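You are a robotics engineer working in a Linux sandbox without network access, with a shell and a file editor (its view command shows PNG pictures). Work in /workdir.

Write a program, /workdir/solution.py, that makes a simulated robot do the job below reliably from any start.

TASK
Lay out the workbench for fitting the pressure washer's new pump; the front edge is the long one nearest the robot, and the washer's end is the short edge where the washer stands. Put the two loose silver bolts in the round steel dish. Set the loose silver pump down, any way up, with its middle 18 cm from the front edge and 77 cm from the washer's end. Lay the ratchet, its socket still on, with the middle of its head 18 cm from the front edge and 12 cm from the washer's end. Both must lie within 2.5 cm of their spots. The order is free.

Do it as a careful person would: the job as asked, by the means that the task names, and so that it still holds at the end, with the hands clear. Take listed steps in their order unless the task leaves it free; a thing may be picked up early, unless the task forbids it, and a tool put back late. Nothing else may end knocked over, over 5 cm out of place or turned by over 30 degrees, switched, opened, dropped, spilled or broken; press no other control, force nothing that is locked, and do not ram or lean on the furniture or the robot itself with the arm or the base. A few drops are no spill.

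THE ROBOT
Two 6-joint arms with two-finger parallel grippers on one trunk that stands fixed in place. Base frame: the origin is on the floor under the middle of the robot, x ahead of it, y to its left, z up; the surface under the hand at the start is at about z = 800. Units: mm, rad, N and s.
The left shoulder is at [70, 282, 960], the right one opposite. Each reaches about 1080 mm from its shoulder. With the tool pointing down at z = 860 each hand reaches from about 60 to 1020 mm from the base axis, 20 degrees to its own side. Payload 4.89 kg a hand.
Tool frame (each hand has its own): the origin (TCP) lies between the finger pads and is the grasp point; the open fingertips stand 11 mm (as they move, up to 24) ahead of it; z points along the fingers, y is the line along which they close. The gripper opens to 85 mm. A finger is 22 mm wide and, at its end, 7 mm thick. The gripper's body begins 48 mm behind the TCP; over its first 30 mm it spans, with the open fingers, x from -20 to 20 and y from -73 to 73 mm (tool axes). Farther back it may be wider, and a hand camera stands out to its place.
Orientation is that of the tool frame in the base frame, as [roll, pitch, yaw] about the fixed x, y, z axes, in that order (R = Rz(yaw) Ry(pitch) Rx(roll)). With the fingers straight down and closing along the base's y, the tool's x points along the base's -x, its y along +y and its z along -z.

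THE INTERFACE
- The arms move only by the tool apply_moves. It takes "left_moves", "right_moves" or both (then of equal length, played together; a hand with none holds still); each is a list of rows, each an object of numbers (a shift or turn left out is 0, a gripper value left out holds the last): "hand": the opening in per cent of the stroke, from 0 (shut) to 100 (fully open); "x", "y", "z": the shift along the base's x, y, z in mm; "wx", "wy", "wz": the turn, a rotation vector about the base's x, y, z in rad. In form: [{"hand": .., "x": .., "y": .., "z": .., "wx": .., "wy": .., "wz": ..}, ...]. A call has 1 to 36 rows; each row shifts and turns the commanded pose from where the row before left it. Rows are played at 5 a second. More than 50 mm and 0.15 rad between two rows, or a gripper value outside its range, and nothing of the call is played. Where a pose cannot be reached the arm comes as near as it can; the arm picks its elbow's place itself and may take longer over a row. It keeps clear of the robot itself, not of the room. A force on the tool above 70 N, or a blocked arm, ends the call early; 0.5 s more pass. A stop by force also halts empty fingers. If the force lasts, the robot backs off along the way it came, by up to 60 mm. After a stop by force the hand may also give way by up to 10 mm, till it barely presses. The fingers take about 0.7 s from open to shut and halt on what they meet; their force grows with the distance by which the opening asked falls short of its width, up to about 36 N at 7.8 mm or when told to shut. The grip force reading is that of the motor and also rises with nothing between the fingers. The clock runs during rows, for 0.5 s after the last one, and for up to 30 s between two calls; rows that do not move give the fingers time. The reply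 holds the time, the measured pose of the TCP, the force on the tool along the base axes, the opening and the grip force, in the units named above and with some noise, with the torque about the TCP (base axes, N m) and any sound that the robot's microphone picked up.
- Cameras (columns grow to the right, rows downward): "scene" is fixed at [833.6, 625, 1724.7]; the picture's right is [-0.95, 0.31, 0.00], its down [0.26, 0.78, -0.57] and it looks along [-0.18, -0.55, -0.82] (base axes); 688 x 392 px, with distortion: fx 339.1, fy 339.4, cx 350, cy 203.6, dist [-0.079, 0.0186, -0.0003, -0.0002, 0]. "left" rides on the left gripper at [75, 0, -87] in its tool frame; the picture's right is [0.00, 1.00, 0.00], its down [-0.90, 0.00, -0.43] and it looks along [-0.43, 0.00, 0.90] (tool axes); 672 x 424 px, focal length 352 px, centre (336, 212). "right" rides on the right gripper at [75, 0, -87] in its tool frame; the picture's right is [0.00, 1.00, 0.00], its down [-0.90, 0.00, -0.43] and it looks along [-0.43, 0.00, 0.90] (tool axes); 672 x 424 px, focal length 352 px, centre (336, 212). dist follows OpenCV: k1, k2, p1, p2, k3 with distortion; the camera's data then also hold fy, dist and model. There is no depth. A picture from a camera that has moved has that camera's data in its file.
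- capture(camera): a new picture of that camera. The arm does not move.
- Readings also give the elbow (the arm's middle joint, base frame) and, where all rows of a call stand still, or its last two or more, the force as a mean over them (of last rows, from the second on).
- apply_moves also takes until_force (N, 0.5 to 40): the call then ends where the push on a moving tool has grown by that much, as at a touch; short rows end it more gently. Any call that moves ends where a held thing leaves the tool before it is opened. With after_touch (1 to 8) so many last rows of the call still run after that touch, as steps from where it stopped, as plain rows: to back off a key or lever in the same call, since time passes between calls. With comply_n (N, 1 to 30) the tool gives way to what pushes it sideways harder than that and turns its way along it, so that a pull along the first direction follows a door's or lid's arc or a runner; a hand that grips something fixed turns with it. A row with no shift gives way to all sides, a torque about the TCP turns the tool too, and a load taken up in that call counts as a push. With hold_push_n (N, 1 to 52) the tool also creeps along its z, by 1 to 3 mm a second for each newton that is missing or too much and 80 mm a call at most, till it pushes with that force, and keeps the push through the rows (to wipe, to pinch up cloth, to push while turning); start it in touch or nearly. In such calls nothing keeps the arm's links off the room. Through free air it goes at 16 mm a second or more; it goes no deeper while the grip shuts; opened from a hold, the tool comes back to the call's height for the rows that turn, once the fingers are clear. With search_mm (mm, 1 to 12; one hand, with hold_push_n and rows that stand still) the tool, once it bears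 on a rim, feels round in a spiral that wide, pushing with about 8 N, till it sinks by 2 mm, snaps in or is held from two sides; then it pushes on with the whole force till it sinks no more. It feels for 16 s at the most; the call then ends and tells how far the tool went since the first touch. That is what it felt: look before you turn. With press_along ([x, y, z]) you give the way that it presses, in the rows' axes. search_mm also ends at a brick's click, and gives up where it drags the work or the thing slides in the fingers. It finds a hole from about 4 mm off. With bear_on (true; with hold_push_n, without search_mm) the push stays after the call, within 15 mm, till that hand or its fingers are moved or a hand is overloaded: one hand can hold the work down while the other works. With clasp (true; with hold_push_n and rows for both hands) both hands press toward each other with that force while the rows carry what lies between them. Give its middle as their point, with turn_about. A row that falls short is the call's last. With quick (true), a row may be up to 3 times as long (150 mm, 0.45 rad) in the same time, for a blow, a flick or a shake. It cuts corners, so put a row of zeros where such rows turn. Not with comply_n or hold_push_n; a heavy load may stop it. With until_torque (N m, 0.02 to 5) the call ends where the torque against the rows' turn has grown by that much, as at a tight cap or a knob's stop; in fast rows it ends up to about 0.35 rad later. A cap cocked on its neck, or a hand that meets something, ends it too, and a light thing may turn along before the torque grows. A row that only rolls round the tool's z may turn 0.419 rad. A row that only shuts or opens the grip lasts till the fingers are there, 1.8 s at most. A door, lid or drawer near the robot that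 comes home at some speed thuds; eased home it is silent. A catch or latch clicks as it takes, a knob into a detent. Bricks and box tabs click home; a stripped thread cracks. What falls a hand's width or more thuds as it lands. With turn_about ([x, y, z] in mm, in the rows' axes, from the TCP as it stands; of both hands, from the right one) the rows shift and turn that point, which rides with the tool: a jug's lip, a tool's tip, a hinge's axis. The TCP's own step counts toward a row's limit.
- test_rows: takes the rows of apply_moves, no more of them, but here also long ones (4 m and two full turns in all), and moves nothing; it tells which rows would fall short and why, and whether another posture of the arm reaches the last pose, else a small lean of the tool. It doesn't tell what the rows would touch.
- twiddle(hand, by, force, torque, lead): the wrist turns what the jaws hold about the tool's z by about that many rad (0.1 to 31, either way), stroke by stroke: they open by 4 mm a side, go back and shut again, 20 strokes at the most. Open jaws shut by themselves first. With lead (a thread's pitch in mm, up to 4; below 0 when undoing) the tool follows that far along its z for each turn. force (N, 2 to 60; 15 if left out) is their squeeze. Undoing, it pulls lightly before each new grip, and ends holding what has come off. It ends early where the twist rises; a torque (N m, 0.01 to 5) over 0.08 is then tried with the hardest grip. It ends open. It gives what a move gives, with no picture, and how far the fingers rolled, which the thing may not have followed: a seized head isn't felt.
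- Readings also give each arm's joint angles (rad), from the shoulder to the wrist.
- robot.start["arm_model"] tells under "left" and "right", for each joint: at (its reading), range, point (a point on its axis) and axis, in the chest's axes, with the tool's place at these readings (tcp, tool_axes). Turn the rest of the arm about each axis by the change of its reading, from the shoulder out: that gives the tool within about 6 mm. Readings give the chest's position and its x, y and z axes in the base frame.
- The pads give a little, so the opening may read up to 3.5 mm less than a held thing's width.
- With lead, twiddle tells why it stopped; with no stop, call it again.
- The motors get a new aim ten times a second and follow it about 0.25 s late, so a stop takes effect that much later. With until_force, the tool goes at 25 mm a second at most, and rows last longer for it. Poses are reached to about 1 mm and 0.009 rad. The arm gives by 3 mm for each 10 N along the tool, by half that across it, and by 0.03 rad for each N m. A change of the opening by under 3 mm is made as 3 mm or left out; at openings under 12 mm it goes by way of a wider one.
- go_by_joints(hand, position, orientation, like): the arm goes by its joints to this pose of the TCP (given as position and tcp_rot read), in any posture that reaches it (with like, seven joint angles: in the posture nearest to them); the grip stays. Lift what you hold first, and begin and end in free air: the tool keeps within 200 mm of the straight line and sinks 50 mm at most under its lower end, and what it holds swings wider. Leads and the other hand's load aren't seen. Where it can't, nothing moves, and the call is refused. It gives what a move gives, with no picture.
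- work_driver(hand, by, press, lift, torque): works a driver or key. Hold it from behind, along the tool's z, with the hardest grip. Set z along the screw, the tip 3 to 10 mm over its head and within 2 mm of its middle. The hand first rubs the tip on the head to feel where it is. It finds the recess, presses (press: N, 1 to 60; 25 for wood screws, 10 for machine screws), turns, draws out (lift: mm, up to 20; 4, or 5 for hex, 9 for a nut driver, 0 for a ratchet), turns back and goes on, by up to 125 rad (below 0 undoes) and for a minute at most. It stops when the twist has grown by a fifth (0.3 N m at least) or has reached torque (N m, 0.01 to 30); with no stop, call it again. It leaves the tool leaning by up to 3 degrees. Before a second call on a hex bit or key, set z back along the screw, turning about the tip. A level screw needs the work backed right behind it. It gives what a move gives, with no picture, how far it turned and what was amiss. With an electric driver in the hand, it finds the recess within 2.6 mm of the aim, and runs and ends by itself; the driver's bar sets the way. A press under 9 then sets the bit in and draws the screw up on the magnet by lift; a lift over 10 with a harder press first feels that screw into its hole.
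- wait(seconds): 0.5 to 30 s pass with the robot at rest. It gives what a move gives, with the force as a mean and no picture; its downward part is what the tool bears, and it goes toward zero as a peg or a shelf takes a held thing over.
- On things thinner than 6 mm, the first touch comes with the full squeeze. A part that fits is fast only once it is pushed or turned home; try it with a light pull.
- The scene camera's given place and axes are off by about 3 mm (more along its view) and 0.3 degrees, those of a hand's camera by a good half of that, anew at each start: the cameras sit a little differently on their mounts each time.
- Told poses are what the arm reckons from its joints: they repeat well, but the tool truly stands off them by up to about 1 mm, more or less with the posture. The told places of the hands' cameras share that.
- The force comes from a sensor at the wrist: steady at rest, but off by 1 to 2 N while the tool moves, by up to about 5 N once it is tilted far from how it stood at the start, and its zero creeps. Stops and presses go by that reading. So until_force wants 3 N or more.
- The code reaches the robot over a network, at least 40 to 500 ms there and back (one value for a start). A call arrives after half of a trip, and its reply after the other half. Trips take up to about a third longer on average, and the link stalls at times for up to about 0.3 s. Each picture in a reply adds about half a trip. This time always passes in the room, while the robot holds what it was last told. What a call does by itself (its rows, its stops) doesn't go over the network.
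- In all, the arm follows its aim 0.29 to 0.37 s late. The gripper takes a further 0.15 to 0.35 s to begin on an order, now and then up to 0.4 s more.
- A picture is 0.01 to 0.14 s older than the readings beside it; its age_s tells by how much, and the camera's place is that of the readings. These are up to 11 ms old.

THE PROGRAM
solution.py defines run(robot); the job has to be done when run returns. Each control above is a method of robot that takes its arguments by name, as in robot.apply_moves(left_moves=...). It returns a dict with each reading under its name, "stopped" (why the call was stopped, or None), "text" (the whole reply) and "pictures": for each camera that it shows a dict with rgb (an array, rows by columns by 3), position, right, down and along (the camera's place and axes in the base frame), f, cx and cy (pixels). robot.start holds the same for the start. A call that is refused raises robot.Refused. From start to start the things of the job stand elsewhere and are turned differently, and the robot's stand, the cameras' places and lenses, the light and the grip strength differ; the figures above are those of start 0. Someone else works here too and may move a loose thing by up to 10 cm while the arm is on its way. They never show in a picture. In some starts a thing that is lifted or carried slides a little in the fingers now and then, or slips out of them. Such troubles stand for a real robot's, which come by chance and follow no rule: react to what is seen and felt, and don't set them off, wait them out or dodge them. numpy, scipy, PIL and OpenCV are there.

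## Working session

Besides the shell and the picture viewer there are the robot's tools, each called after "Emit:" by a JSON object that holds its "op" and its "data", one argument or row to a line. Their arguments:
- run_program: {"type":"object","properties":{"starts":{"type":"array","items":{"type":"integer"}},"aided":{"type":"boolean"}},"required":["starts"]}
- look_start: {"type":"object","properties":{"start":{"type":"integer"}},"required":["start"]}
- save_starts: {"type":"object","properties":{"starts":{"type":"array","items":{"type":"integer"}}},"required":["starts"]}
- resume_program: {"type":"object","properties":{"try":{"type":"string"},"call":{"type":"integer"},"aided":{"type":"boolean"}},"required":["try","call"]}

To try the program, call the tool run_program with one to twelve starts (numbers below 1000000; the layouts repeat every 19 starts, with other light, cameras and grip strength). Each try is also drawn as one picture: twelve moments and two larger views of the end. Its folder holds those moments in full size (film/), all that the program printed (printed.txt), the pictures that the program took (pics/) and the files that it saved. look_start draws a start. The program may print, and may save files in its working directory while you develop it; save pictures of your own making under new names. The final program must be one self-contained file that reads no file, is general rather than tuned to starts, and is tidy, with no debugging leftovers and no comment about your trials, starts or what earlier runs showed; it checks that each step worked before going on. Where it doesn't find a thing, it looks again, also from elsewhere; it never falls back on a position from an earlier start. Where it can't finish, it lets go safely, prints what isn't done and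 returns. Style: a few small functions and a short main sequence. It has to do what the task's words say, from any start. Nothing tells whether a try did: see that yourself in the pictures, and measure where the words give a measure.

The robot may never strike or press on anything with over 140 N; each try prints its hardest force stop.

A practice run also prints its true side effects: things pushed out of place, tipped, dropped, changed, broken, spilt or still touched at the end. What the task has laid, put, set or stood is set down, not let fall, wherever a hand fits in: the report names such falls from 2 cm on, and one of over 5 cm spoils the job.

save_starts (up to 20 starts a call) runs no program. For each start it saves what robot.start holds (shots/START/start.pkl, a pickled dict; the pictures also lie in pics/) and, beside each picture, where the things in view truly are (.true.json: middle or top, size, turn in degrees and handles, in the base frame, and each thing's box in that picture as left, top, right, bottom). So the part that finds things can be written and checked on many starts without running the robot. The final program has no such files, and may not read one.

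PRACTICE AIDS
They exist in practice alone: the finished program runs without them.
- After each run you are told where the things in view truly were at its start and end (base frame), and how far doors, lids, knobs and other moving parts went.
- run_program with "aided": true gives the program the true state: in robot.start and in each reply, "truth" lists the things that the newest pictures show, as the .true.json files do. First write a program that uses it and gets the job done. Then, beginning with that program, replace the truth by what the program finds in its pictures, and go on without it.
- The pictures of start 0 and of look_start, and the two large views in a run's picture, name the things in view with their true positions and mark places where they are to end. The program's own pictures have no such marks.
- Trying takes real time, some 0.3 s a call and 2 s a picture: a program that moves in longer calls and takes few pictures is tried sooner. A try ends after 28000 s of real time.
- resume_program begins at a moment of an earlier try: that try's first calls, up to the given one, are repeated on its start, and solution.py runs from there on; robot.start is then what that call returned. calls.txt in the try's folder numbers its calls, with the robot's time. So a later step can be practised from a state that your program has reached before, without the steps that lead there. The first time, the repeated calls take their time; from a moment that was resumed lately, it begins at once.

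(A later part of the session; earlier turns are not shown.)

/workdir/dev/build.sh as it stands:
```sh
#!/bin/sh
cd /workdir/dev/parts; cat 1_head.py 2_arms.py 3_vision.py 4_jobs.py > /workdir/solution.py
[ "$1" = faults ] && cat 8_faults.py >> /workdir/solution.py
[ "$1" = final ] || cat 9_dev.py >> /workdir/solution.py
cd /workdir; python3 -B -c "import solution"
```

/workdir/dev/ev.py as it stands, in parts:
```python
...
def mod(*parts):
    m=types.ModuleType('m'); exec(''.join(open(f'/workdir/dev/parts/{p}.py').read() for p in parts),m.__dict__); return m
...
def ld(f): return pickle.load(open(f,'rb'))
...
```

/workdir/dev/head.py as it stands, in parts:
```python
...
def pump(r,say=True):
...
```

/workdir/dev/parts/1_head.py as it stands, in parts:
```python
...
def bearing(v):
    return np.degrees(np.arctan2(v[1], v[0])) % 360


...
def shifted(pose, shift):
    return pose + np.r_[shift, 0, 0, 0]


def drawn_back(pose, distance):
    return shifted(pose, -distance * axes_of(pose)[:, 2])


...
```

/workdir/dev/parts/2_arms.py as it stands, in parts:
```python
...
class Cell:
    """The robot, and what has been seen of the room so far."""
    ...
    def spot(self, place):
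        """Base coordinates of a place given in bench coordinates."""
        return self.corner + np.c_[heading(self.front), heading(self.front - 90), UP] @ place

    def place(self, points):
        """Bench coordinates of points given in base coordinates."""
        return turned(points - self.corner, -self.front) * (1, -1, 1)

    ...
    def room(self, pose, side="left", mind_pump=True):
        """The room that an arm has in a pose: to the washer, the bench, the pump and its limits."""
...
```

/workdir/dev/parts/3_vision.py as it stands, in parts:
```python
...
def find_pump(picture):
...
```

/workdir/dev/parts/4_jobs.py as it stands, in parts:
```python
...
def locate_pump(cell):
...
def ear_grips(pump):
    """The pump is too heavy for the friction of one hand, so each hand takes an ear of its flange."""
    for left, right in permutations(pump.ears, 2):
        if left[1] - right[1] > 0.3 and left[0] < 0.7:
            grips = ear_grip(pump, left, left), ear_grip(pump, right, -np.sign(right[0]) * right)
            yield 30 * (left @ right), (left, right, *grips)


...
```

```bash
cd /workdir; cat dev/parts/3_vision.py
```

```text
# ---------------------------------------------------------------- seeing

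Pump = namedtuple("Pump", "top axis ears middle")
Rod = namedtuple("Rod", "grip direction head spare_grips")

FRONT_LIP = 5    # the outline of the wood lies this far before the edge that measures begin at
FLANGE_HEIGHT = 143
FLANGE_HOLES = np.array([(0, 0, 0)] + [93.4 * heading(angle) for angle in (0, 126.7, -126.7)])
DISH_RADIUS, DISH_RIM, DISH_FLOOR = 74, 42, 14
BOLT_AREA = 555


def camera_rays(picture, points):
    """Where points lie in a picture, in focal lengths from its centre."""
    local = (points - picture["position"]) @ np.array([picture[k] for k in ("right", "down", "along")]).T
    return local[..., :2] / np.maximum(local[..., 2:], 1)


class TopView:
    """A hand camera's picture, redrawn as a map of the level plane at a height over the bench."""

    def __init__(self, picture, height, reach, cell_size=1.0):
        eye, along = np.array(picture["position"]), np.array(picture["along"])
        sight = along - 0.15 * np.array(picture["down"])
        centre = eye + sight * (BENCH_Z + height - eye[2]) / sight[2]
        steps = np.arange(-reach, reach, cell_size)
        self.cell_size = cell_size
        self.points = centre + np.dstack([*np.meshgrid(steps, steps), np.zeros((len(steps),) * 2)])
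        x, y = np.moveaxis(camera_rays(picture, self.points), 2, 0).astype(np.float32)
        columns, rows = picture["f"] * x + picture["cx"], picture["f"] * y + picture["cy"]
        rgb = np.asarray(picture["rgb"], np.float32)
        inside = (np.minimum(columns, rows) > 2) & (columns < rgb.shape[1] - 3) & (rows < rgb.shape[0] - 3)
        fingers = (y > 0.12) & (abs(x) > 0.33) & (abs(x) < 0.55 + 0.7 * (y - 0.12) + 2 * np.maximum(0, y - 0.35))
        self.seen = inside & ~fingers
        log = np.log(cv2.remap(cv2.GaussianBlur(rgb, (0, 0), 0.8), columns, rows, cv2.INTER_LINEAR,
                               borderMode=cv2.BORDER_REPLICATE) + 8)
        self.light, self.warmth = log[..., 1], log[..., 0] - log[..., 2]

    def greyness(self):
        """From 0 on the yellow wood to 1 on slim steel things that lie on it."""
        levels = np.uint8(np.clip(200 * self.warmth + 50, 0, 255))
        wood = (cv2.medianBlur(levels, 2 * int(38 / self.cell_size) + 1) - 50.0) / 200
        return np.clip((wood - self.warmth - 0.08) / 0.16, 0, 1)

    def coolness(self):
        """How far the colour falls short of the warmest wood in view."""
        return np.percentile(self.warmth[self.seen], 85) - self.warmth

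    def offsets(self, reach):
        steps = np.arange(-(reach // self.cell_size), reach // self.cell_size + 1) * self.cell_size
        return np.add(*np.meshgrid(steps, 1j * steps))

    def circles(self, radius):
        """For each cell, the share of a circle around it that runs along an edge."""
        slope = (cv2.Sobel(self.light, -1, 1, 0) + 1j * cv2.Sobel(self.light, -1, 0, 1)) / (8 * self.cell_size)
        edges = self.seen * slope ** 2 / (abs(slope) ** 2 + 0.03 ** 2)
        offsets = self.offsets(radius + 4)
        ring = np.exp(-((abs(offsets) - radius) / (0.8 + radius / 60)) ** 2)
        ring = ring / ring.sum() * np.exp(2j * np.angle(offsets))
        return correlate(edges.real, ring.real) + correlate(edges.imag, ring.imag)

    def outlines(self, evidence, shape, reach, step):
        """For each cell, the best contrast between a shape and its surround, and its heading."""
        evidence = np.where(self.seen, evidence - 0.5, 0)
        best, angles = np.full(evidence.shape, -1.0), np.zeros(evidence.shape)
        disc = np.uint8(abs(self.offsets(8)) <= 8)
        for angle in range(0, 360, step):
            local = self.offsets(reach) * np.exp(-1j * np.radians(angle))
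            body = shape(local.real, local.imag)
            surround = cv2.dilate(np.uint8(body), disc) - body
            score = correlate(evidence, body / body.sum() - surround / surround.sum())
            angles[score > best] = angle
            best = np.maximum(best, score)
        return best, angles

    def distances(self, point):
        return np.linalg.norm((self.points - point)[..., :2], axis=2)

    def peaks(self, score, least, apart):
        """Cells where the score peaks, the highest first."""
        score = score.copy()
        while score.max() > least:
            peak = np.unravel_index(score.argmax(), score.shape)
            yield peak
            score[self.distances(self.points[peak]) < apart] = least


def correlate(image, kernel):
    return cv2.filter2D(np.float32(image), -1, np.float32(kernel), borderType=cv2.BORDER_CONSTANT)


def bench_edge(picture, along_x):
    """Points where floor first gives way to wood, going along the base's x or against its y."""
    view = TopView(picture, 0, 330)
    maps = np.minimum(view.coolness(), 0.3), view.seen, view.points
    coolness, seen, points = maps if along_x else [m[::-1].swapaxes(0, 1) for m in maps]
    window = np.ones((1, 25))
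    step = correlate(coolness, window * np.sign(np.arange(12, -13, -1)) / 12)
    edges = ((step > 0.11) & (step == cv2.dilate(step, window)) & (correlate(seen, window) > 24)
             & (correlate(coolness, window / 25) < 0.2))
    lines = np.flatnonzero(edges.any(axis=1))
    return points[lines, edges[lines].argmax(axis=1)]


def on_one_line(points, about):
    """The points on the best filled straight line, whose heading is within 8 degrees of about."""
    best = points[:0]
    for angle in np.arange(about - 8, about + 8, 0.25):
        offsets = points @ heading(angle + 90)
        close = abs(offsets[:, None] - offsets[::5]) < 2.5
        if close.sum(axis=0).max(initial=0) > len(best):
            best = points[close[:, close.sum(axis=0).argmax()]]
    return best


def find_bench(left_picture, right_picture):
    """The corner of the front edge and the washer's end, and the heading from front to back."""
    front = [on_one_line(bench_edge(picture, along_x=True), 90) for picture in (left_picture, right_picture)]
    if min(map(len, front)) < 120:
        return None
    end = bench_edge(left_picture, along_x=False)
    end = on_one_line(end[end[:, 1] > np.percentile(front[0][:, 1], 97) - 25], 0)
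    points = np.concatenate(front)
    slope, intercept = np.polyfit(points[:, 1], points[:, 0], 1)
    if len(end) < 45 or np.std(points[:, 0] - slope * points[:, 1]) > 3:
        return None
    along, start = unit(np.array([slope, 1, 0])), np.array([intercept + FRONT_LIP, 0, BENCH_Z])
    return start + along * np.median((end - start) @ along), bearing(along) - 90


def fit_flange(picture, holes):
    """The pump whose bore and three ear holes lie on the lines of sight to these points."""
    def placed(guess):
        return guess[:3] + Rotation.from_euler("zxy", guess[3:], degrees=True).apply(FLANGE_HOLES)

    def misfit(guess):
        pixels = picture["f"] * (camera_rays(picture, placed(guess)) - camera_rays(picture, holes))
        return np.r_[pixels.ravel(), (guess[2] - BENCH_Z - FLANGE_HEIGHT) / 6, guess[4:] / 25]

    fit = least_squares(misfit, np.r_[holes[0], bearing(holes[1] - holes[0]), 0, 0])
    top, *tips = placed(fit.x)
    ears = [unit(tip - top) for tip in tips]
    axis = unit(np.cross(ears[0], ears[1]))
    return fit.cost, Pump(top, axis, ears, top - 76 * axis)


def find_pump(picture):
    view = TopView(picture, FLANGE_HEIGHT, 240, 0.75)
    bores, holes = view.circles(11.5), view.circles(5.25)
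    holes = [view.points[peak] for peak in islice(view.peaks(holes, 0.35, 8), 25)]
    fits = []
    for peak in islice(view.peaks(bores, 0.3, 10), 5):
        bore = view.points[peak]
        around = [hole for hole in holes if 78 < np.linalg.norm(hole - bore) < 110]
        for three in permutations(around, 3):
            gaps = [(bearing(hole - bore) - bearing(three[0] - bore)) % 360 for hole in three[1:]]
            if np.allclose(gaps, (126.7, 233.3), atol=12):
                fits.append(fit_flange(picture, np.array([bore, *three])))
    cost, pump = min(fits, key=lambda fit: fit[0], default=(np.inf, None))
    return pump if cost < 8 else None


def pump_still_there(picture, pump, ear):
    """Whether the bore and the hole in one ear are seen where they were."""
    for point, radius in ((pump.top, 11.5), (pump.top + 93.4 * ear, 5.25)):
        view = TopView(picture, point[2] - BENCH_Z, 140, 0.75)
        if view.circles(radius)[view.distances(point) < 8].max(initial=0) < 0.35:
            return False
    return True


def find_dish(picture):
    """The point of the bench under the dish's middle."""
    view = TopView(picture, DISH_RIM, 300, 1.5)
    disc = abs(view.offsets(65)) < 65
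    grey = correlate(view.seen & (view.coolness() > 0.22), disc / disc.sum())
    for peak in view.peaks(view.circles(DISH_RADIUS) * (grey > 0.6), 0.3, 100):
        return view.points[peak] - DISH_RIM * UP
    return None


def bar(x, y, start, end, width):
    return (start <= x) & (x <= end) & (abs(y) <= width / 2)


def bolt_shape(x, y):
    """A bolt from above, about the point where it is gripped; its head lies toward x."""
    return bar(x, y, -24, 22, 9) | bar(x, y, 21, 30, 14)


def ratchet_shape(x, y, socket_side):
    """The ratchet from above, about its neck; the socket points to one side, or up (0)."""
    handle = bar(x, y, -35, 30, 13) | bar(x, y, 30, 113, 18)
    if socket_side == 0:
        return handle | bar(x, y, -85, -40, 30)
    return handle | bar(x, y, -85, -33, 18) | bar(y * socket_side, x + 67, 0, 42, 18)


def rod_at(view, peak, angles, to_head, *to_spare_grips):
    grip, direction = view.points[peak], heading(angles[peak])
    return Rod(grip, direction, grip + to_head * direction, [grip + way * direction for way in to_spare_grips])


def find_bolts(picture):
    """The bolts on the bench: grey patches of their shape that are part of nothing larger."""
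    view = TopView(picture, 6, 260)
    grey, wood = view.greyness(), view.coolness() < 0.24
    _, patches = cv2.connectedComponents(cv2.dilate(np.uint8((grey > 0.6) | ~view.seen), np.ones((3, 3))))
    score, angles = view.outlines(grey, bolt_shape, 42, 6)
    return [rod_at(view, peak, angles, 26) for peak in view.peaks(score, 0.63, 30)
            if np.sum(patches == patches[peak]) < 1150 and wood[view.distances(view.points[peak]) < 50].mean() > 0.5]


def count_bolts(picture, dish):
    """How many bolts lie in the dish, by the slim dark patches that they make on its floor."""
    view = TopView(picture, DISH_FLOOR, 150)
    darkness = cv2.morphologyEx(view.light, cv2.MORPH_BLACKHAT, np.uint8(abs(view.offsets(7)) < 7.5))
    patches = np.uint8((darkness > 0.18) & (view.distances(dish) < 51))
    for operation in (cv2.MORPH_CLOSE, cv2.MORPH_OPEN):
        patches = cv2.morphologyEx(patches, operation, np.ones((5, 5)))
    return round(patches.sum() / BOLT_AREA)


def find_ratchets(picture):
    view = TopView(picture, 14, 280, 1.5)
    grey = view.greyness()
    score, angles = max((view.outlines(grey, partial(ratchet_shape, socket_side=side), 124, 3)
                         for side in (1, 0, -1)), key=lambda found: found[0].max())
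    return [rod_at(view, peak, angles, -64, 85) for peak in view.peaks(score, 0.47, 800)]
```

```bash
cd /workdir; cat dev/parts/4_jobs.py
```

```text
# ---------------------------------------------------------------- looking

CAMERA = np.array([75.0, 0.0, -87.0])
SIGHT = unit(np.array([-0.3, 0.0, 0.95]))    # a line of sight that passes well clear of the fingers
SEARCH_GRID = [(450, 140), (280, 130), (330, 270), (550, 150), (170, 300), (110, 120), (430, 50),
               (200, 480)]


def view_of(target, distance, attitude):
    axes = axes_of(np.r_[target, attitude])
    return np.r_[target - axes @ (CAMERA + distance * SIGHT), attitude]


def look_with_left(cell, target):
    """A picture of a point on the bench, from as straight above as there is room for."""
    views = ((0.5 * lean + (300 - distance) / 10, view_of(target, distance, np.r_[lean * heading(side)[:2], side]))
             for lean, side, distance in product(range(20, 60, 5), (25, 35, 45), (300, 270, 240)))
    cell.travel(cheapest(views, cell.room))
    return cell.picture("left")


def look_with_right(cell, target, distance, aslant=0):
    """A picture of a point, from above or aslant; what is far away is seen from nearer by."""
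    views = ((tilt, view_of(target, distance, (tilt - 17, aslant + tilt / 2, 180))) for tilt in range(0, 40, 4))
    cell.move("right", cheapest(views, partial(cell.room, side="right")))
    return cell.picture("right")


def stand_by(cell, side):
    if side == "left":
        cell.travel(np.r_[cell.spot((190, 150, 260)), 0, 0, 120])
    else:
        cell.move("right", np.r_[cell.spot((130, 780, 340)), -17, 0, 180])


def survey_bench(cell):
    for ahead, aside in ((0, 0), (-50, 50), (20, -50)):
        cell.move("left", np.array([610 + ahead, 330 + aside, 1125, -22, 0, 180]))
        cell.move("right", np.array([610 + ahead, -220 + aside, 1125, -22, 0, 180]))
        found = find_bench(cell.picture("left"), cell.picture("right"))
        if found is not None:
            cell.corner, cell.front = found
            return True
    raise NotFound("the bench's corner was not found")


def locate_pump(cell):
    targets = [cell.spot((*place, FLANGE_HEIGHT)) for place in ((150, 600), (170, 750), (150, 470), (260, 650))]
    for target in targets if cell.pump is None else [cell.pump.top] + targets:
        pump = find_pump(look_with_right(cell, target, 290))
        if pump is not None:
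            cell.pump = pump
            return
    raise NotFound("the pump was not found")


def locate_dish(cell, distance, aslant):
    """Find the dish with the right camera; returns the picture."""
    targets = [cell.spot((*place, 0)) for place in ((120, 390), (120, 290), (160, 500))]
    for target in targets if cell.dish is None else [cell.dish] + targets:
        picture = look_with_right(cell, target, distance, aslant)
        dish = find_dish(picture)
        if dish is not None:
            cell.dish = dish
            return picture
    raise NotFound("the dish was not found")


def search(cell, name, find):
    """Look over the bench with the left camera, first where the thing was last known to be."""
    targets = [cell.last_seen[name]] if name in cell.last_seen else []
    for target in targets + [cell.spot((*place, 0)) for place in SEARCH_GRID]:
        with suppress(NoRoom):
            for thing in find(look_with_left(cell, target)):
                cell.last_seen[name] = thing.grip
                return thing
    raise NotFound(f"no loose {name} was found")


# ---------------------------------------------------------------- taking and setting down

def grips_on(thing):
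    """Poses that take a lying rod across its length; balanced, level and upright ones cost least."""
    points = [thing.grip, *thing.spare_grips]
    for point, lean, toward, way in product(points, range(0, 50, 5), range(0, 360, 10), (1, -1)):
        fingers = heading(toward) * np.sin(np.radians(lean)) - UP * np.cos(np.radians(lean))
        closing = unit(np.cross(fingers, way * thing.direction))
        pose = pose_of(point - FINGERTIP * fingers, fingers, np.cross(closing, fingers))
        awkward = 0.3 * lean + 60 * abs(closing[2]) + ((pose[5] - 180) / 60) ** 2
        yield awkward + 0.4 * off_by(point, thing.grip), pose


def same_place(a, b):
    gap = a.grip - b.grip
    return (abs(gap @ turned(b.direction, 90)) < 8 and abs(gap @ b.direction) < 16
            and abs(a.direction @ b.direction) > 0.95)


def hover_over(cell, thing, find):
    """Bring the left hand over a rod, following it if it has moved; returns it and the grip."""
    for _ in range(3):
        grip = cheapest(grips_on(thing), cell.room)
        cell.travel(drawn_back(grip, 60))
        seen = min(find(cell.picture("left")), key=lambda rod: off_by(rod.grip, thing.grip), default=None)
        if seen is None:
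            break
        if same_place(seen, thing):
            return thing, grip
        thing = seen
    raise Setback("it is no longer under the hand")


def pick_up(cell, grip, thinnest, thickest):
    """Take a bolt or the ratchet in the left hand, with the fingertips just off the bench."""
    cell.grip(thickest + 18, "left")
    if not cell.feel("left", drawn_back(grip, 6), 4, 6):
        cell.feel("left", drawn_back(grip, -20), 1.5, 5)
    if cell.pose("left")[2] > grip[2] + 4:
        raise Setback("a finger met something above the bench")
    cell.shift(2 * UP, 2, "left")
    cell.grip(0, "left")
    if not thinnest < cell.width("left") < thickest:
        raise Setback("the fingers missed it")
    return cell.pose("left")


def ear_grip(pump, ear, camera_side):
    return pose_of(pump.top + 77 * ear - 6 * pump.axis, unit(-pump.axis - 0.21 * ear), camera_side)


def ear_grips(pump):
    """The pump is too heavy for the friction of one hand, so each hand takes an ear of its flange."""
    for left, right in permutations(pump.ears, 2):
        if left[1] - right[1] > 0.3 and left[0] < 0.7:
            grips = ear_grip(pump, left, left), ear_grip(pump, right, -np.sign(right[0]) * right)
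            yield 30 * (left @ right), (left, right, *grips)


def take_pump(cell):
    """Grip the pump with both hands; returns the direction from its middle to between them."""
    def room(choice):
        return min(cell.room(drawn_back(grip, back), side, mind_pump=False)
                   for side, grip in zip(BOTH, choice[2:]) for back in (0, 80))

    left_ear, right_ear, left, right = cheapest(ear_grips(cell.pump), room)
    cell.move("right", drawn_back(right, 80))
    cell.travel(shifted(drawn_back(left, 80), 40 * UP))
    cell.move("left", drawn_back(left, 80))
    if not pump_still_there(cell.picture("right"), cell.pump, right_ear):
        cell.shift(50 * UP, 20, *BOTH)
        raise Setback("it is no longer under the hands")
    cell.grip(70, *BOTH)
    for side, grip in (("left", left), ("right", right)):
        if cell.feel(side, grip, 5, 8):
            raise Setback("a finger met the top of the pump")
    cell.grip(0, *BOTH)
    if not all(22 < cell.width(side) < 48 for side in BOTH):
        raise Setback("the fingers missed the pump's ears")
    return heading(bearing(left_ear + right_ear))


def load(cell):
    return -sum(cell.state[side + "_wrist_force"][2] for side in BOTH)


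def set_down(cell):
    """Lower whatever the hands hold till it rests."""
    if cell.openings["right"] == 0:
        for _ in range(12):
            if load(cell) > 5:
                cell.shift(-2.5 * UP, 3, *BOTH)
    elif cell.openings["left"] == 0 and cell.width("left") > 2:
        lowest = cell.pose("left")
        lowest[2] = BENCH_Z + 10
        cell.feel("left", lowest, 2.5, 5)


def let_go(cell):
    """Set down what is held, ease the fingers open and draw the hands back, wide open."""
    sides = [side for side in BOTH if cell.openings[side] < WIDE_OPEN]
    if not sides:
        return
    set_down(cell)
    cell.grip(70 if "right" in sides else max(cell.openings["left"], cell.width("left") + 14), *sides)
    cell.shift(3 * UP, 3, *sides)
    for side in sides:
        cell.move(side, drawn_back(cell.pose(side), 75), 20)
    cell.grip(WIDE_OPEN, *sides)


# ---------------------------------------------------------------- the jobs
# Each one looks first. It returns true if all is as it should be; else it does one step.

def lay_pump(cell):
    stand_by(cell, "left")
    locate_pump(cell)
    pump, goal = cell.pump, cell.spot(PUMP_SPOT)
    if off_by(pump.middle, goal) < NEAR_ENOUGH:
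        return True
    swing = 11 * take_pump(cell)    # once lifted, it swings a little to hang under the hands
    cell.shift(18 * UP, 3, *BOTH)
    if load(cell) < 12:
        raise Setback("it did not come up")
    way = (goal - swing - pump.middle) * (1, 1, 0)
    cell.shift(way, 12, *BOTH)
    cell.pump = pump._replace(top=pump.top + way, middle=pump.middle + way)
    let_go(cell)
    return False


def carry_over_dish(cell, held, beside):
    """Bring the held bolt over the dish, wherever that stands by then; beside is its place in it."""
    over = np.r_[held[:2], held[2] + 55, held[3:5] * 15 / max(15, np.linalg.norm(held[3:5])), held[5]]
    cell.shift(18 * UP, 10, "left")
    locate_dish(cell, 440, 35)
    over[:2] += (cell.dish - held[:3])[:2] * max(0, 1 - 200 / off_by(held[:3], cell.dish))
    cell.move("left", shifted(over, -37 * UP), 25)
    cell.move("left", over, 25)
    for _ in range(4):
        dish = cell.dish
        over[:2] = (dish + beside - FINGERTIP * axes_of(over)[:, 2])[:2]
        cell.move("left", over, 25)
        locate_dish(cell, 440, 35)
        if off_by(cell.dish, dish) < 12:
            return
    raise Setback("the dish does not stay put")


def dish_bolts(cell):
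    stand_by(cell, "left")
    count = count_bolts(locate_dish(cell, 350, 8), cell.dish)
    if count >= 2:
        return True
    stand_by(cell, "right")
    _, grip = hover_over(cell, search(cell, "bolt", find_bolts), find_bolts)
    held = pick_up(cell, grip, 3, 11)
    del cell.last_seen["bolt"]
    carry_over_dish(cell, held, (22 - 44 * count) * heading(held[5] + 90))
    if cell.width("left") < 3:
        raise Setback("the bolt has left the hand")
    let_go(cell)
    return False


def ratchet_layouts(cell, ratchet, held, goal):
    """Poses that have the held ratchet's head over its spot and its handle on the bench."""
    for turn in range(-180, 180, 5):
        tail = goal + 180 * turned(ratchet.direction, turn)
        from_front, from_end, _ = cell.place(tail)
        if from_front > 25 and 25 < from_end < 200 and (cell.dish is None or off_by(tail, cell.dish) > 120):
            tcp = goal + turned(held[:3] - ratchet.head, turn)
            lean = turned(np.r_[held[3:5], 0], turn)
            yield abs(turn) / 10, np.r_[tcp[:2], held[2] + 18, lean[:2], (held[5] + turn) % 360]


def lay_ratchet(cell):
    stand_by(cell, "right")
    ratchet, goal = search(cell, "ratchet", find_ratchets), cell.spot(RATCHET_SPOT)
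    if off_by(ratchet.head, goal) < NEAR_ENOUGH:
        return True
    ratchet, grip = hover_over(cell, ratchet, find_ratchets)
    held = pick_up(cell, grip, 9, 22)
    cell.shift(18 * UP, 6, "left")
    cell.move("left", cheapest(ratchet_layouts(cell, ratchet, held, goal), cell.room), 20)
    cell.last_seen["ratchet"] = cell.spot(RATCHET_SPOT + np.array([50, 0, 0]))
    let_go(cell)
    return False


# ---------------------------------------------------------------- main sequence

JOBS = {"the pump on its spot": lay_pump, "both bolts in the dish": dish_bolts,
        "the ratchet on its spot": lay_ratchet}


def attempt(cell, step):
    """Run a step; returns its result, or the trouble that cut it short."""
    try:
        return step(cell)
    except (Setback, cell.robot.Refused) as trouble:
        print(f"{step.__name__}: {trouble}")
        return trouble


def carry_out(cell, job):
    """Work at a job till it is seen to be done, letting go safely after each setback."""
    for _ in range(ATTEMPTS):
        outcome = attempt(cell, job)
        if outcome is True:
            return True
        attempt(cell, let_go)
        if isinstance(outcome, NotFound):
            break
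    return False


def clear_hands(cell):
    for side in BOTH:
        stand_by(cell, side)


def run(robot):
    cell, undone = Cell(robot), list(JOBS)
    if carry_out(cell, survey_bench):
        for _ in range(2):    # the second round checks that all still holds, and mends what doesn't
            undone = [name for name, job in JOBS.items() if not carry_out(cell, job)]
        attempt(cell, clear_hands)
    print("Not done: " + "; ".join(undone) if undone else "The workbench is laid out.")
```

```bash
cd /workdir; cat dev/parts/8_faults.py dev/parts/9_dev.py
```

```text
LAY=np.array([(532,320,1119),(525,197,1118),(576,280,1091),(603,321,1059),(524,197,1096),(684,333,1068),(571,370,1083),(505,244,1113),(621,282,1074),(521,207,1125),(686,388,1065),(609,234,1098),(653,313,1053),(543,138,1058),(508,317,1086),(538,156,1074),(512,229,1139),(661,239,1078),(502,250,1097)])
# drop: (function, n-th long call within it while holding, fraction, hands)
SCEN={
0:dict(drop=[('carry_over_dish',2,.5,'left'),('lay_ratchet',2,.5,'left')]),
1:dict(drop=[('carry_over_dish',8,.42,'left')]),
2:dict(drop=[('lay_pump',2,.5,'left')]),
3:dict(drop=[('lay_pump',2,.5,'right')],fake=True),
4:dict(drop=[('lay_pump',2,.5,'left right'),('carry_over_dish',4,.97,'left')]),
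7:dict(drop=[('carry_over_dish',4,.55,'left')]),
8:dict(ratchet=(45,-45,0)),
9:dict(bolts=[(20,-60,40),(-90,40,-50)]),
12:dict(pump=(95,0,20),dish=(0,100)),
}
_run0=run
def run(robot):
    import sys
    k=int(np.linalg.norm(LAY-robot.start['left_position'],axis=1).argmin()); sc=SCEN.get(k,{}); print('layout',k,sc)
    cnt={}; _p=Cell.play; armed=[False]
    def play(self,rows,**kw):
        f=sys._getframe(1)
        while f.f_code.co_name in('move','shift','feel','grip','play'): f=f.f_back
        who=f.f_code.co_name
        if armed[0] and self.openings['left']==0 and 'left' in rows and 'hand' not in rows['left'][0] and len(rows['left'])>4:
            cnt[who]=cnt.get(who,0)+1
            for fn,n,fr,hands in sc.get('drop',[]):
                if fn==who and n==cnt[who]:
                    m=int(len(rows['left'])*fr); r={s:[dict(x) for x in v[:m]] for s,v in rows.items()}
                    for s in r: r[s].append({'hand':80 if who=='lay_pump' else 35} if s in hands else {}); r[s]+=[{},{}]
                    _p(self,r)
                    if who!='lay_pump': _p(self,{'left':[{'hand':0},{},{}]})
                    raise Setback('INJECTED drop at %s'%np.round(self.place(self.pose('left')[:3])))
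        return _p(self,rows,**kw)
    Cell.play=play
    c=Cell(robot); g=globals()
    if any(x in sc for x in('ratchet','bolts','pump','dish')):
        survey_bench(c); stand_by(c,'right')
        def relay(thing,find,lo,hi,d):
            held=pick_up(c,thing,find,lo,hi); c.shift(18*UP,6,'left')
            to=np.r_[held[:3]+(d[0],d[1],18),turned(np.r_[held[3:5],0],d[2])[:2],held[5]+d[2]]
            print('relay room',c.room(to)); c.move('left',to,15); let_go(c)
        if 'bolts' in sc:
            bs=sorted(find_bolts(look_with_left(c,c.spot((450,140,0)))),key=lambda b:-b.grip[0])
            for b,d in zip(bs,sc['bolts']): relay(b,find_bolts,3,11,d)
        if 'ratchet' in sc: relay(search(c,'ratchet',find_ratchets),find_ratchets,9,22,sc['ratchet'])
        if 'pump' in sc:
            stand_by(c,'left'); locate_pump(c); take_pump(c); c.shift(18*UP,3,*BOTH); d=sc['pump']
            c.shift(np.array([d[0],d[1],0.]),12,*BOTH)
            mid=c.pump.middle+(d[0],d[1],0); rr={}
            for s in BOTH:
                p=c.pose(s); rr[s]=rows_of([np.r_[mid+turned(p[:3]-mid,t),turned(np.r_[p[3:5],0],t)[:2],p[5]+t] for t in np.linspace(0,d[2],15)])
            c.play(rr); let_go(c); c.pump=c.pump._replace(middle=mid)
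        if 'dish' in sc:
            stand_by(c,'left'); locate_dish(c,350,8); stand_by(c,'right'); d=np.array([*sc['dish'],0.])
            p=np.r_[c.dish+unit(d)*68+(0,0,45),0,0,180]; c.grip(40,'left'); c.move('left',shifted(p,70*UP)); c.move('left',p,10); c.grip(0,'left')
            c.shift(d,6,'left'); c.grip(40,'left'); c.shift(80*UP,20,'left'); c.grip(85,'left')
        clear_hands(c); robot.start=c.state
    if sc.get('fake'):
        def once(name,f,cond=lambda:True):
            real=g[name]; n=[0]
            def w(p):
                r=real(p); n[0]+=1
                return f(r) if n[0]==1 else r
            g[name]=w
        o=np.array([40.,50,0])
        once('find_pump',lambda p:p._replace(top=p.top-o,middle=p.middle-o))
        once('find_bolts',lambda bs:[b._replace(grip=b.grip-o) for b in bs])
        once('find_ratchets',lambda bs:[b._replace(grip=b.grip-o*(1,-1,0)) for b in bs])
    armed[0]=True
    _run0(robot)


import pickle
_run=run
def run(robot):
    global START
    START=robot.start
    n=[0]
    def picture(self,side):
        import sys
        r=self.robot.capture(camera=side); p=r['pictures'][side]; p['truth']=r.get('truth',[])
        f=sys._getframe(1); who=f.f_code.co_name
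        if who.startswith('look_with'): who=f.f_back.f_code.co_name
        p['corner']=self.corner; p['front']=self.front
        pickle.dump(p,open('v%02d_%s_%s.pkl'%(n[0],side[0],who),'wb')); n[0]+=1
        return p
    Cell.picture=picture
    _play=Cell.play
    def play(self,rows,**kw):
        import sys
        try: return _play(self,rows,**kw)
        finally:
            s=self.state; f=sys._getframe(1)
            if f.f_code.co_name=='play': f=f.f_back
            LOG.write('%6.1f %-6s %-14s'%(s['time_s'],f.f_code.co_name,f.f_back.f_code.co_name)+' | '.join('%s %s F%s T%s w%.1f'%(k[0],np.round(self.pose(k),1),np.round(s[k+'_wrist_force'],1),np.round(s[k+'_wrist_torque'],2),s[k+'_grip_width']) for k in rows)+' '+(s['stopped'] or '')[:40]+'\n'); LOG.flush()
    Cell.play=play
    np.set_printoptions(suppress=True,linewidth=250)
    LOG=open('log.txt','w')
    _run(robot)
```

```bash
cd /workdir; python3 - <<'E'
import re
p='dev/parts/4_jobs.py'; s=open(p).read()
s=s.replace("""SEARCH_GRID = [(450, 140), (280, 130), (330, 270), (550, 150), (170, 300), (110, 120), (430, 50),
               (200, 480)]""","""SEARCH_GRID = [(450, 140), (280, 130), (500, 140), (330, 270), (520, 60), (170, 300), (110, 120),
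               (380, 50), (200, 480)]""")
open(p,'w').write(s)
E
dev/build.sh; cat dev/m.py; cat dev/ev.py; ls runs
```

```text
from ev import *
M=mod('1_head','2_arms','3_vision','4_jobs')
class R: start={}
def seen(pose,pts,c):
    ax=M.axes_of(pose); pic=dict(position=pose[:3]+ax@M.CAMERA,right=ax[:,1],down=ax@[-0.9,0,-0.43],along=ax@[-0.43,0,0.9])
    x,y=M.camera_rays(pic,pts).T
    fing=(y>0.12)&(abs(x)>0.33)&(abs(x)<0.55+0.7*(y-0.12)+2*np.maximum(0,y-0.35))
    ok=(abs(x)<0.94)&(abs(y)<0.59)&~fing
    sight=pic['along']-0.15*pic['down']; cen=pic['position']+sight*(806-pic['position'][2])/sight[2]
    ok&=(abs(pts-cen)[:,:2]<255).all(1)
    for t in np.linspace(0.02,0.9,25):
        q=pts+t*(pic['position']-pts); l=M.turned(q-c.corner,-45)[:,None]
        ok&=~((l>M.WASHER[:,0])&(l<M.WASHER[:,1])).all(2).any(1)
    return ok
c=M.Cell(R); c.corner=np.array([470,420,800.]); c.front=0
poses=[]
c.travel=poses.append; c.picture=lambda s:None
grid=eval(sys.argv[1])
for g in grid:
    try: M.look_with_left(c,c.spot((*g,0))); print(g,round(c.room(poses[-1])),poses[-1][3:])
    except M.NoRoom: print(g,'no room')
for e in range(20,480,25):
    rowb=rowr=''
    for f in range(40,680,25):
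        g=c.spot((f,e,6)); ring=g+np.array([40*M.heading(a) for a in range(0,360,45)]+[[0,0,0]])
        k=[i for i,p in enumerate(poses) if seen(p,ring,c).all()]
        rowb+=' %s'%(k[0] if k else '.')
        rod=g+np.array([t*M.heading(54) for t in (-85,-60,-30,0,30,60,90)]+[-67*M.heading(54)+40*M.heading(144)])
        k=[i for i,p in enumerate(poses) if seen(p,rod,c).all()]
        rowr+=' %s'%(k[0] if k else '.')
    print('%3d'%e,rowb,'  |',rowr)
print('   ',''.join('%-8d'%f for f in range(40,680,100)))
import sys,glob,pickle,time,types; sys.path.insert(0,'dev')
import numpy as np, cv2
np.set_printoptions(precision=1,suppress=True,linewidth=220)
def mod(*parts):
    m=types.ModuleType('m'); exec(''.join(open(f'/workdir/dev/parts/{p}.py').read() for p in parts),m.__dict__); return m
V=mod('1_head','3_vision'); TR=mod('1_head','3_truth')
def files(pat,runs='0*'): return sorted(glob.glob(f'/workdir/runs/{runs}/v*{pat}.pkl'))
def ld(f): return pickle.load(open(f,'rb'))
def nm(f): return f.split('/')[-2].replace('_start','s')+'/'+f.split('/')[-1][1:3]
LOG=[]
_pk=V.TopView.peaks
def pk(self,score,least,apart):
    LOG.append([round(float(score[p]),2) for p in V.islice(_pk(self,score,-1,apart),4)]); return _pk(self,score,least,apart)
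V.TopView.peaks=pk
CORN={0:(470,470),1:(470,420),2:(470,420),3:(470,420),4:(470,420),5:(520,470),6:(420,470),7:(470,420),8:(470,470),9:(470,370),10:(420,470),11:(420,370),12:(470,420),13:(420,370),14:(470,520),15:(420,370),16:(470,420),17:(420,370),18:(470,420)}
def corner(f): return np.array([*CORN[int(f.split('/')[-2].split('start')[1])%19],800.])
002_start4
003_start4
004_start0
004_start2
004_start3
004_start4
004_start7
004_start9
005_start7
006_start7
007_start0
007_start17
007_start4
008_start4
009_start11
009_start14
009_start15
009_start5
009_start6
009_start9
010_start20
010_start25
010_start33
011_start44
012_start101
012_start102
012_start103
012_start104
012_start105
012_start106
013_start107
013_start108
013_start109
013_start110
013_start111
013_start112
013_start113
013_start114
013_start115
013_start116
013_start117
013_start118
014_start131067
014_start20011
014_start250001
014_start314159
014_start48157
014_start499999
014_start5002
014_start600612
014_start777001
014_start77777
014_start888896
014_start999989
015_start0
015_start1
015_start12
015_start2
015_start3
015_start4
015_start7
015_start8
015_start9
```

```bash
cd /workdir; cat > dev/n.py <<'E'
from ev import *
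M=mod('1_head','2_arms','3_vision','4_jobs')
class R: start={}
done=set()
for d in sorted(glob.glob('/workdir/runs/01[234]_*')):
    k=int(d.split('start')[1])%19
    if k in done: continue
    done.add(k)
    f=sorted(glob.glob(d+'/v*locate_pump.pkl'))[0]
    p=ld(f); pump=M.find_pump(p)
    c=M.Cell(R); c.corner=p['corner']; c.front=p['front']; c.pump=pump
    out=[]
    goal=c.spot(M.PUMP_SPOT); way=(goal-pump.middle)*(1,1,0)
    for cost,ch in M.ear_grips(pump):
        rooms=[min(c.room(M.drawn_back(g,b),s,mind_pump=False) for b in (0,80)) for s,g in zip(M.BOTH,ch[2:])]
        rooms2=[min(c.room(M.shifted(M.drawn_back(g,b),way),s,mind_pump=False) for b in (0,80)) for s,g in zip(M.BOTH,ch[2:])]
        out.append('L%3.0f R%3.0f cost %.1f rooms %s end %s'%(M.bearing(ch[0]),M.bearing(ch[1]),cost+1.5*max(0,28-min(rooms)),np.round(rooms),np.round(rooms2)))
    print(k,np.round(c.place(pump.middle)),' | '.join(out))
E
python3 dev/n.py
```

```text
6 [123. 540.  69.] L131 R  3 cost -17.9 rooms [178.  74.] end [148. 187.] | L131 R237 cost -8.6 rooms [178. 211.] end [148. 211.]
7 [130. 617.  72.] L131 R  4 cost -17.9 rooms [180. 126.] end [155. 189.] | L131 R237 cost -8.6 rooms [180. 212.] end [155. 212.]
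8 [208. 631.  68.] L131 R  3 cost 2.4 rooms [127.  14.] end [150. 153.] | L131 R237 cost -8.6 rooms [127. 212.] end [150. 212.]
9 [123. 598.  73.] L131 R  4 cost -17.9 rooms [183. 123.] end [ 97. 194.] | L131 R237 cost -8.6 rooms [183. 213.] end [ 97. 213.]
10 [ 96. 524.  70.] L131 R  4 cost -17.9 rooms [179.  86.] end [154. 189.] | L131 R237 cost -8.6 rooms [179. 211.] end [154. 211.]
11 [209. 626.  69.] L131 R  4 cost -17.9 rooms [98. 83.] end [139. 189.] | L131 R237 cost -8.6 rooms [ 98. 209.] end [139. 209.]
12 [207. 626.  72.] L131 R  4 cost -17.9 rooms [118.  58.] end [154. 178.] | L131 R238 cost -8.6 rooms [118. 212.] end [154. 212.]
13 [126. 572.  66.] L131 R  4 cost -17.9 rooms [174.  93.] end [138. 184.] | L131 R237 cost -8.6 rooms [174. 207.] end [138. 207.]
14 [132. 626.  69.] L131 R  4 cost -17.9 rooms [176. 119.] end [167. 146.] | L131 R237 cost -8.6 rooms [176. 209.] end [167. 209.]
15 [118. 545.  69.] L131 R  4 cost -17.9 rooms [179.  86.] end [141. 189.] | L131 R237 cost -8.6 rooms [179. 210.] end [141. 210.]
16 [144. 601.  72.] L131 R  4 cost -17.9 rooms [181. 107.] end [156. 185.] | L131 R238 cost -8.6 rooms [181. 213.] end [156. 213.]
17 [100. 638.  68.] L131 R  4 cost -17.9 rooms [177. 150.] end [137. 184.] | L131 R237 cost -8.6 rooms [177. 210.] end [137. 210.]
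18 [ 97. 548.  68.] L131 R  4 cost -17.9 rooms [175.  97.] end [149. 181.] | L131 R237 cost -8.6 rooms [175. 210.] end [149. 210.]
0 [ 97. 538.  66.] L132 R  4 cost -17.9 rooms [176.  49.] end [128.  90.] | L132 R238 cost -8.6 rooms [176. 214.] end [128. 214.]
1 [ 96. 564.  64.] L132 R  4 cost -17.9 rooms [176.  72.] end [128. 123.] | L132 R238 cost -8.6 rooms [176. 211.] end [128. 211.]
2 [128. 643.  73.] L131 R  4 cost -17.9 rooms [180. 144.] end [152. 179.] | L131 R237 cost -8.6 rooms [180. 213.] end [152. 213.]
3 [139. 605.  69.] L131 R  4 cost -17.9 rooms [180. 115.] end [157. 190.] | L131 R237 cost -8.6 rooms [180. 209.] end [157. 209.]
4 [133. 642.  71.] L131 R  4 cost -17.9 rooms [178. 142.] end [156. 187.] | L131 R237 cost -8.6 rooms [178. 211.] end [156. 211.]
5 [134. 565.  68.] L131 R  3 cost -11.7 rooms [177.  24.] end [168.  77.] | L131 R237 cost -8.6 rooms [177. 208.] end [168. 208.]
```

Emit:
{"op": "run_program", "data": {
  "starts": [8,5,12],
  "aided": true
}}

```text
start 8: the program ran to its end; ended at 302 s after 120 calls; force stops 0; side effects: none; picture: runs/016_start8/film.png
truly, at the start (base frame, mm): pump bolt middle [845.0, 337.0, 806.0], turned -138.0 degrees; steel parts dish middle [612.0, 88.0, 821.0], turned 89.0 degrees; pump bolt middle [932.0, 367.0, 806.0], turned 30.0 degrees; new pump middle [671.0, -156.0, 869.0], turned -86.0 degrees; workbench top [882.0, -274.0, 800.0], turned -90.0 degrees; ratchet middle [990.0, 324.0, 813.0], turned -126.0 degrees; new pump drive sleeve middle [675.0, -147.0, 921.0], turned to 35.0 degrees (shut 0.0, open 360.0); new pump inlet nut middle [583.0, -194.0, 820.0], turned to 18.7 degrees (shut 0.0, open 360.0); new pump soap barb middle [639.0, -79.0, 855.0], slid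 to 0.0 (shut 0.0, open 0.0); right washer wheel middle [885.0, 36.0, 953.0], turned to 0.0 degrees (shut 0.0, open 360.0); socket middle [865.0, -270.0, 813.0], turned -115.0 degrees; socket middle [869.0, -306.0, 813.0], turned -95.0 degrees; socket middle [865.0, -342.0, 813.0], turned -75.0 degrees; extension bar middle [752.0, -500.0, 807.0], turned 2.0 degrees; socket middle [928.0, 269.0, 817.0], turned -126.0 degrees; socket middle [869.0, -378.0, 813.0], turned -55.0 degrees
truly, at the end (base frame, mm): pump bolt middle [637.0, 89.0, 820.0], turned -135.0 degrees; steel parts dish middle [612.0, 88.0, 821.0], turned 89.0 degrees; pump bolt middle [603.0, 65.0, 820.0], turned 34.0 degrees; new pump middle [650.0, -295.0, 868.0], turned -83.0 degrees; workbench top [882.0, -274.0, 800.0], turned -90.0 degrees; ratchet middle [708.0, 394.0, 813.0], turned -149.0 degrees; new pump drive sleeve middle [659.0, -282.0, 919.0], turned to 35.0 degrees (shut 0.0, open 360.0); ratchet reverse lever middle [663.0, 350.0, 817.0], turned to -25.0 degrees (shut -25.0, open 25.0); socket middle [630.0, 367.0, 817.0], turned -149.0 degrees; new pump inlet nut middle [558.0, -339.0, 832.0], turned to 18.7 degrees (shut 0.0, open 360.0); right washer wheel middle [885.0, 36.0, 953.0], turned to 0.0 degrees (shut 0.0, open 360.0); extension bar middle [752.0, -500.0, 807.0], turned 2.0 degrees; fuel tank middle [1020.0, 178.0, 1192.0], slid to -0.0 (shut 0.0, open 0.0); spanner middle [600.0, -550.0, 804.0], turned -90.0 degrees; socket middle [865.0, -342.0, 813.0], turned -75.0 degrees; socket middle [865.0, -270.0, 813.0], turned -115.0 degrees
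truly, parts that move: new pump drive sleeve turns from 0 (shut) to 360 (open) degrees: 35 at the start, 35 to 35 on the way, 35 at the end; new pump inlet nut turns from 0 (shut) to 360 (open) degrees: 18.7 at the start, 18.7 to 18.7 on the way, 18.7 at the end; new pump soap barb slides from 0 (shut) to 0 (open) mm: 0 at the start, 0 to 0 on the way, 0 at the end; right washer wheel turns from 0 (shut) to 360 (open) degrees: 0 at the start, 0 to 0 on the way, 0 at the end; fuel tank slides from 0 (shut) to 0 (open) mm: -0 at the start, -0 to -0 on the way, -0 at the end; left washer wheel turns from 0 (shut) to 360 (open) degrees: 0 at the start, 0 to 0 on the way, 0 at the end; choke lever turns from -25 (shut) to 25 (open) degrees: 25 at the start, 25 to 25 on the way, 25 at the end; fuel valve turns from -25 (shut) to 25 (open) degrees: -25 at the start, -25 to -25 on the way, -25 at the end
The workbench is laid out.

start 5: the program ran to its end; ended at 299 s after 120 calls; force stops 0; side effects: none; picture: runs/016_start5/film.png
truly, at the start (base frame, mm): pump bolt middle [895.0, 337.0, 806.0], turned -138.0 degrees; steel parts dish middle [582.0, 152.0, 821.0], turned -105.0 degrees; pump bolt middle [982.0, 367.0, 806.0], turned 30.0 degrees; new pump middle [652.0, -97.0, 869.0], turned -86.0 degrees; workbench top [932.0, -274.0, 800.0], turned -90.0 degrees; ratchet middle [1040.0, 324.0, 813.0], turned -126.0 degrees; new pump drive sleeve middle [656.0, -88.0, 921.0], turned to 35.0 degrees (shut 0.0, open 360.0); new pump inlet nut middle [564.0, -135.0, 820.0], turned to 18.8 degrees (shut 0.0, open 360.0); hose coupler middle [993.0, 296.0, 1169.0], turned -135.0 degrees; new pump soap barb middle [620.0, -20.0, 855.0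], slid to 0.0 (shut 0.0, open 0.0); socket middle [978.0, 269.0, 817.0], turned -126.0 degrees; right washer wheel middle [935.0, 36.0, 953.0], turned to 0.0 degrees (shut 0.0, open 360.0); fuel tank middle [1070.0, 178.0, 1192.0], slid to -0.0 (shut 0.0, open 0.0)
truly, at the end (base frame, mm): pump bolt middle [603.0, 158.0, 820.0], turned -136.0 degrees; steel parts dish middle [582.0, 152.0, 821.0], turned -105.0 degrees; pump bolt middle [571.0, 133.0, 820.0], turned 33.0 degrees; new pump middle [703.0, -295.0, 868.0], turned -81.0 degrees; workbench top [932.0, -274.0, 800.0], turned -90.0 degrees; ratchet middle [765.0, 386.0, 813.0], turned -154.0 degrees; new pump drive sleeve middle [712.0, -282.0, 919.0], turned to 35.0 degrees (shut 0.0, open 360.0); ratchet reverse lever middle [717.0, 347.0, 817.0], turned to -25.0 degrees (shut -25.0, open 25.0); socket middle [685.0, 366.0, 817.0], turned -154.0 degrees; hose coupler middle [993.0, 296.0, 1169.0], turned -135.0 degrees; new pump inlet nut middle [614.0, -343.0, 832.0], turned to 18.7 degrees (shut 0.0, open 360.0); right washer wheel middle [935.0, 36.0, 953.0], turned to 0.0 degrees (shut 0.0, open 360.0); fuel tank middle [1070.0, 178.0, 1192.0], slid to -0.0 (shut 0.0, open 0.0); extension bar middle [802.0, -500.0, 807.0], turned 2.0 degrees; spanner middle [650.0, -550.0, 804.0], turned -90.0 degrees; socket middle [915.0, -342.0, 813.0], turned -75.0 degrees
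truly, parts that move: new pump drive sleeve turns from 0 (shut) to 360 (open) degrees: 35 at the start, 35 to 35 on the way, 35 at the end; new pump inlet nut turns from 0 (shut) to 360 (open) degrees: 18.8 at the start, 18.7 to 18.8 on the way, 18.7 at the end; new pump soap barb slides from 0 (shut) to 0 (open) mm: 0 at the start, 0 to 0 on the way, 0 at the end; right washer wheel turns from 0 (shut) to 360 (open) degrees: 0 at the start, 0 to 0 on the way, 0 at the end; fuel tank slides from 0 (shut) to 0 (open) mm: -0 at the start, -0 to -0 on the way, -0 at the end; left washer wheel turns from 0 (shut) to 360 (open) degrees: 0 at the start, 0 to 0 on the way, 0 at the end; choke lever turns from -25 (shut) to 25 (open) degrees: 25 at the start, 25 to 25 on the way, 25 at the end; fuel valve turns from -25 (shut) to 25 (open) degrees: -25 at the start, -25 to -25 on the way, -25 at the end
The workbench is laid out.

start 12: the program ran to its end; ended at 318 s after 121 calls; force stops 0; side effects: none; picture: runs/016_start12/film.png
truly, at the start (base frame, mm): pump bolt middle [845.0, 287.0, 806.0], turned -138.0 degrees; steel parts dish middle [632.0, -7.0, 821.0], turned -86.0 degrees; pump bolt middle [932.0, 317.0, 806.0], turned 30.0 degrees; new pump middle [671.0, -206.0, 869.0], turned -86.0 degrees; workbench top [882.0, -324.0, 800.0], turned -90.0 degrees; ratchet middle [990.0, 274.0, 813.0], turned -126.0 degrees; new pump drive sleeve middle [675.0, -197.0, 921.0], turned to 35.0 degrees (shut 0.0, open 360.0); new pump soap barb middle [639.0, -129.0, 855.0], slid to 0.0 (shut 0.0, open 0.0); new pump inlet nut middle [583.0, -244.0, 820.0], turned to 18.7 degrees (shut 0.0, open 360.0); hose coupler middle [943.0,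 246.0, 1169.0], turned -135.0 degrees; socket middle [928.0, 219.0, 817.0], turned -126.0 degrees; right washer wheel middle [885.0, -14.0, 953.0], turned to 0.0 degrees (shut 0.0, open 360.0); fuel tank middle [1020.0, 128.0, 1192.0], slid to -0.0 (shut 0.0, open 0.0); old pump inlet nut middle [1016.0, 153.0, 876.0], turned to -0.0 degrees (shut 0.0, open 360.0)
truly, at the end (base frame, mm): pump bolt middle [653.0, -6.0, 820.0], turned -136.0 degrees; steel parts dish middle [632.0, -7.0, 821.0], turned -86.0 degrees; pump bolt middle [619.0, -36.0, 820.0], turned 33.0 degrees; new pump middle [652.0, -350.0, 868.0], turned -86.0 degrees; workbench top [882.0, -324.0, 800.0], turned -90.0 degrees; ratchet middle [711.0, 333.0, 813.0], turned -153.0 degrees; new pump drive sleeve middle [662.0, -338.0, 919.0], turned to 35.0 degrees (shut 0.0, open 360.0); ratchet reverse lever middle [663.0, 293.0, 817.0], turned to -25.0 degrees (shut -25.0, open 25.0); socket middle [631.0, 312.0, 817.0], turned -153.0 degrees; hose coupler middle [943.0, 246.0, 1169.0], turned -135.0 degrees; new pump inlet nut middle [558.0, -389.0, 832.0], turned to 31.0 degrees (shut 0.0, open 360.0); right washer wheel middle [885.0, -14.0, 953.0], turned to 0.0 degrees (shut 0.0, open 360.0); fuel tank middle [1020.0, 128.0, 1192.0], slid to -0.0 (shut 0.0, open 0.0); extension bar middle [752.0, -550.0, 807.0], turned 2.0 degrees; spanner middle [600.0, -600.0, 804.0], turned -90.0 degrees; old pump inlet nut middle [1016.0, 153.0, 876.0], turned to -0.0 degrees (shut 0.0, open 360.0)
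truly, parts that move: new pump drive sleeve turns from 0 (shut) to 360 (open) degrees: 35 at the start, 35 to 35 on the way, 35 at the end; new pump soap barb slides from 0 (shut) to 0 (open) mm: 0 at the start, 0 to 0 on the way, 0 at the end; new pump inlet nut turns from 0 (shut) to 360 (open) degrees: 18.7 at the start, 18.7 to 31 on the way, 31 at the end; right washer wheel turns from 0 (shut) to 360 (open) degrees: 0 at the start, 0 to 0 on the way, 0 at the end; fuel tank slides from 0 (shut) to 0 (open) mm: -0 at the start, -0 to -0 on the way, -0 at the end; old pump inlet nut turns from 0 (shut) to 360 (open) degrees: -0 at the start, -0 to -0 on the way, -0 at the end; engine switch turns from 0 (shut) to 90 (open) degrees: 0 at the start, 0 to 0 on the way, 0 at the end; ratchet reverse lever turns from -25 (shut) to 25 (open) degrees: -25 at the start, -25 to -25 on the way, -25 at the end
The workbench is laid out.
```

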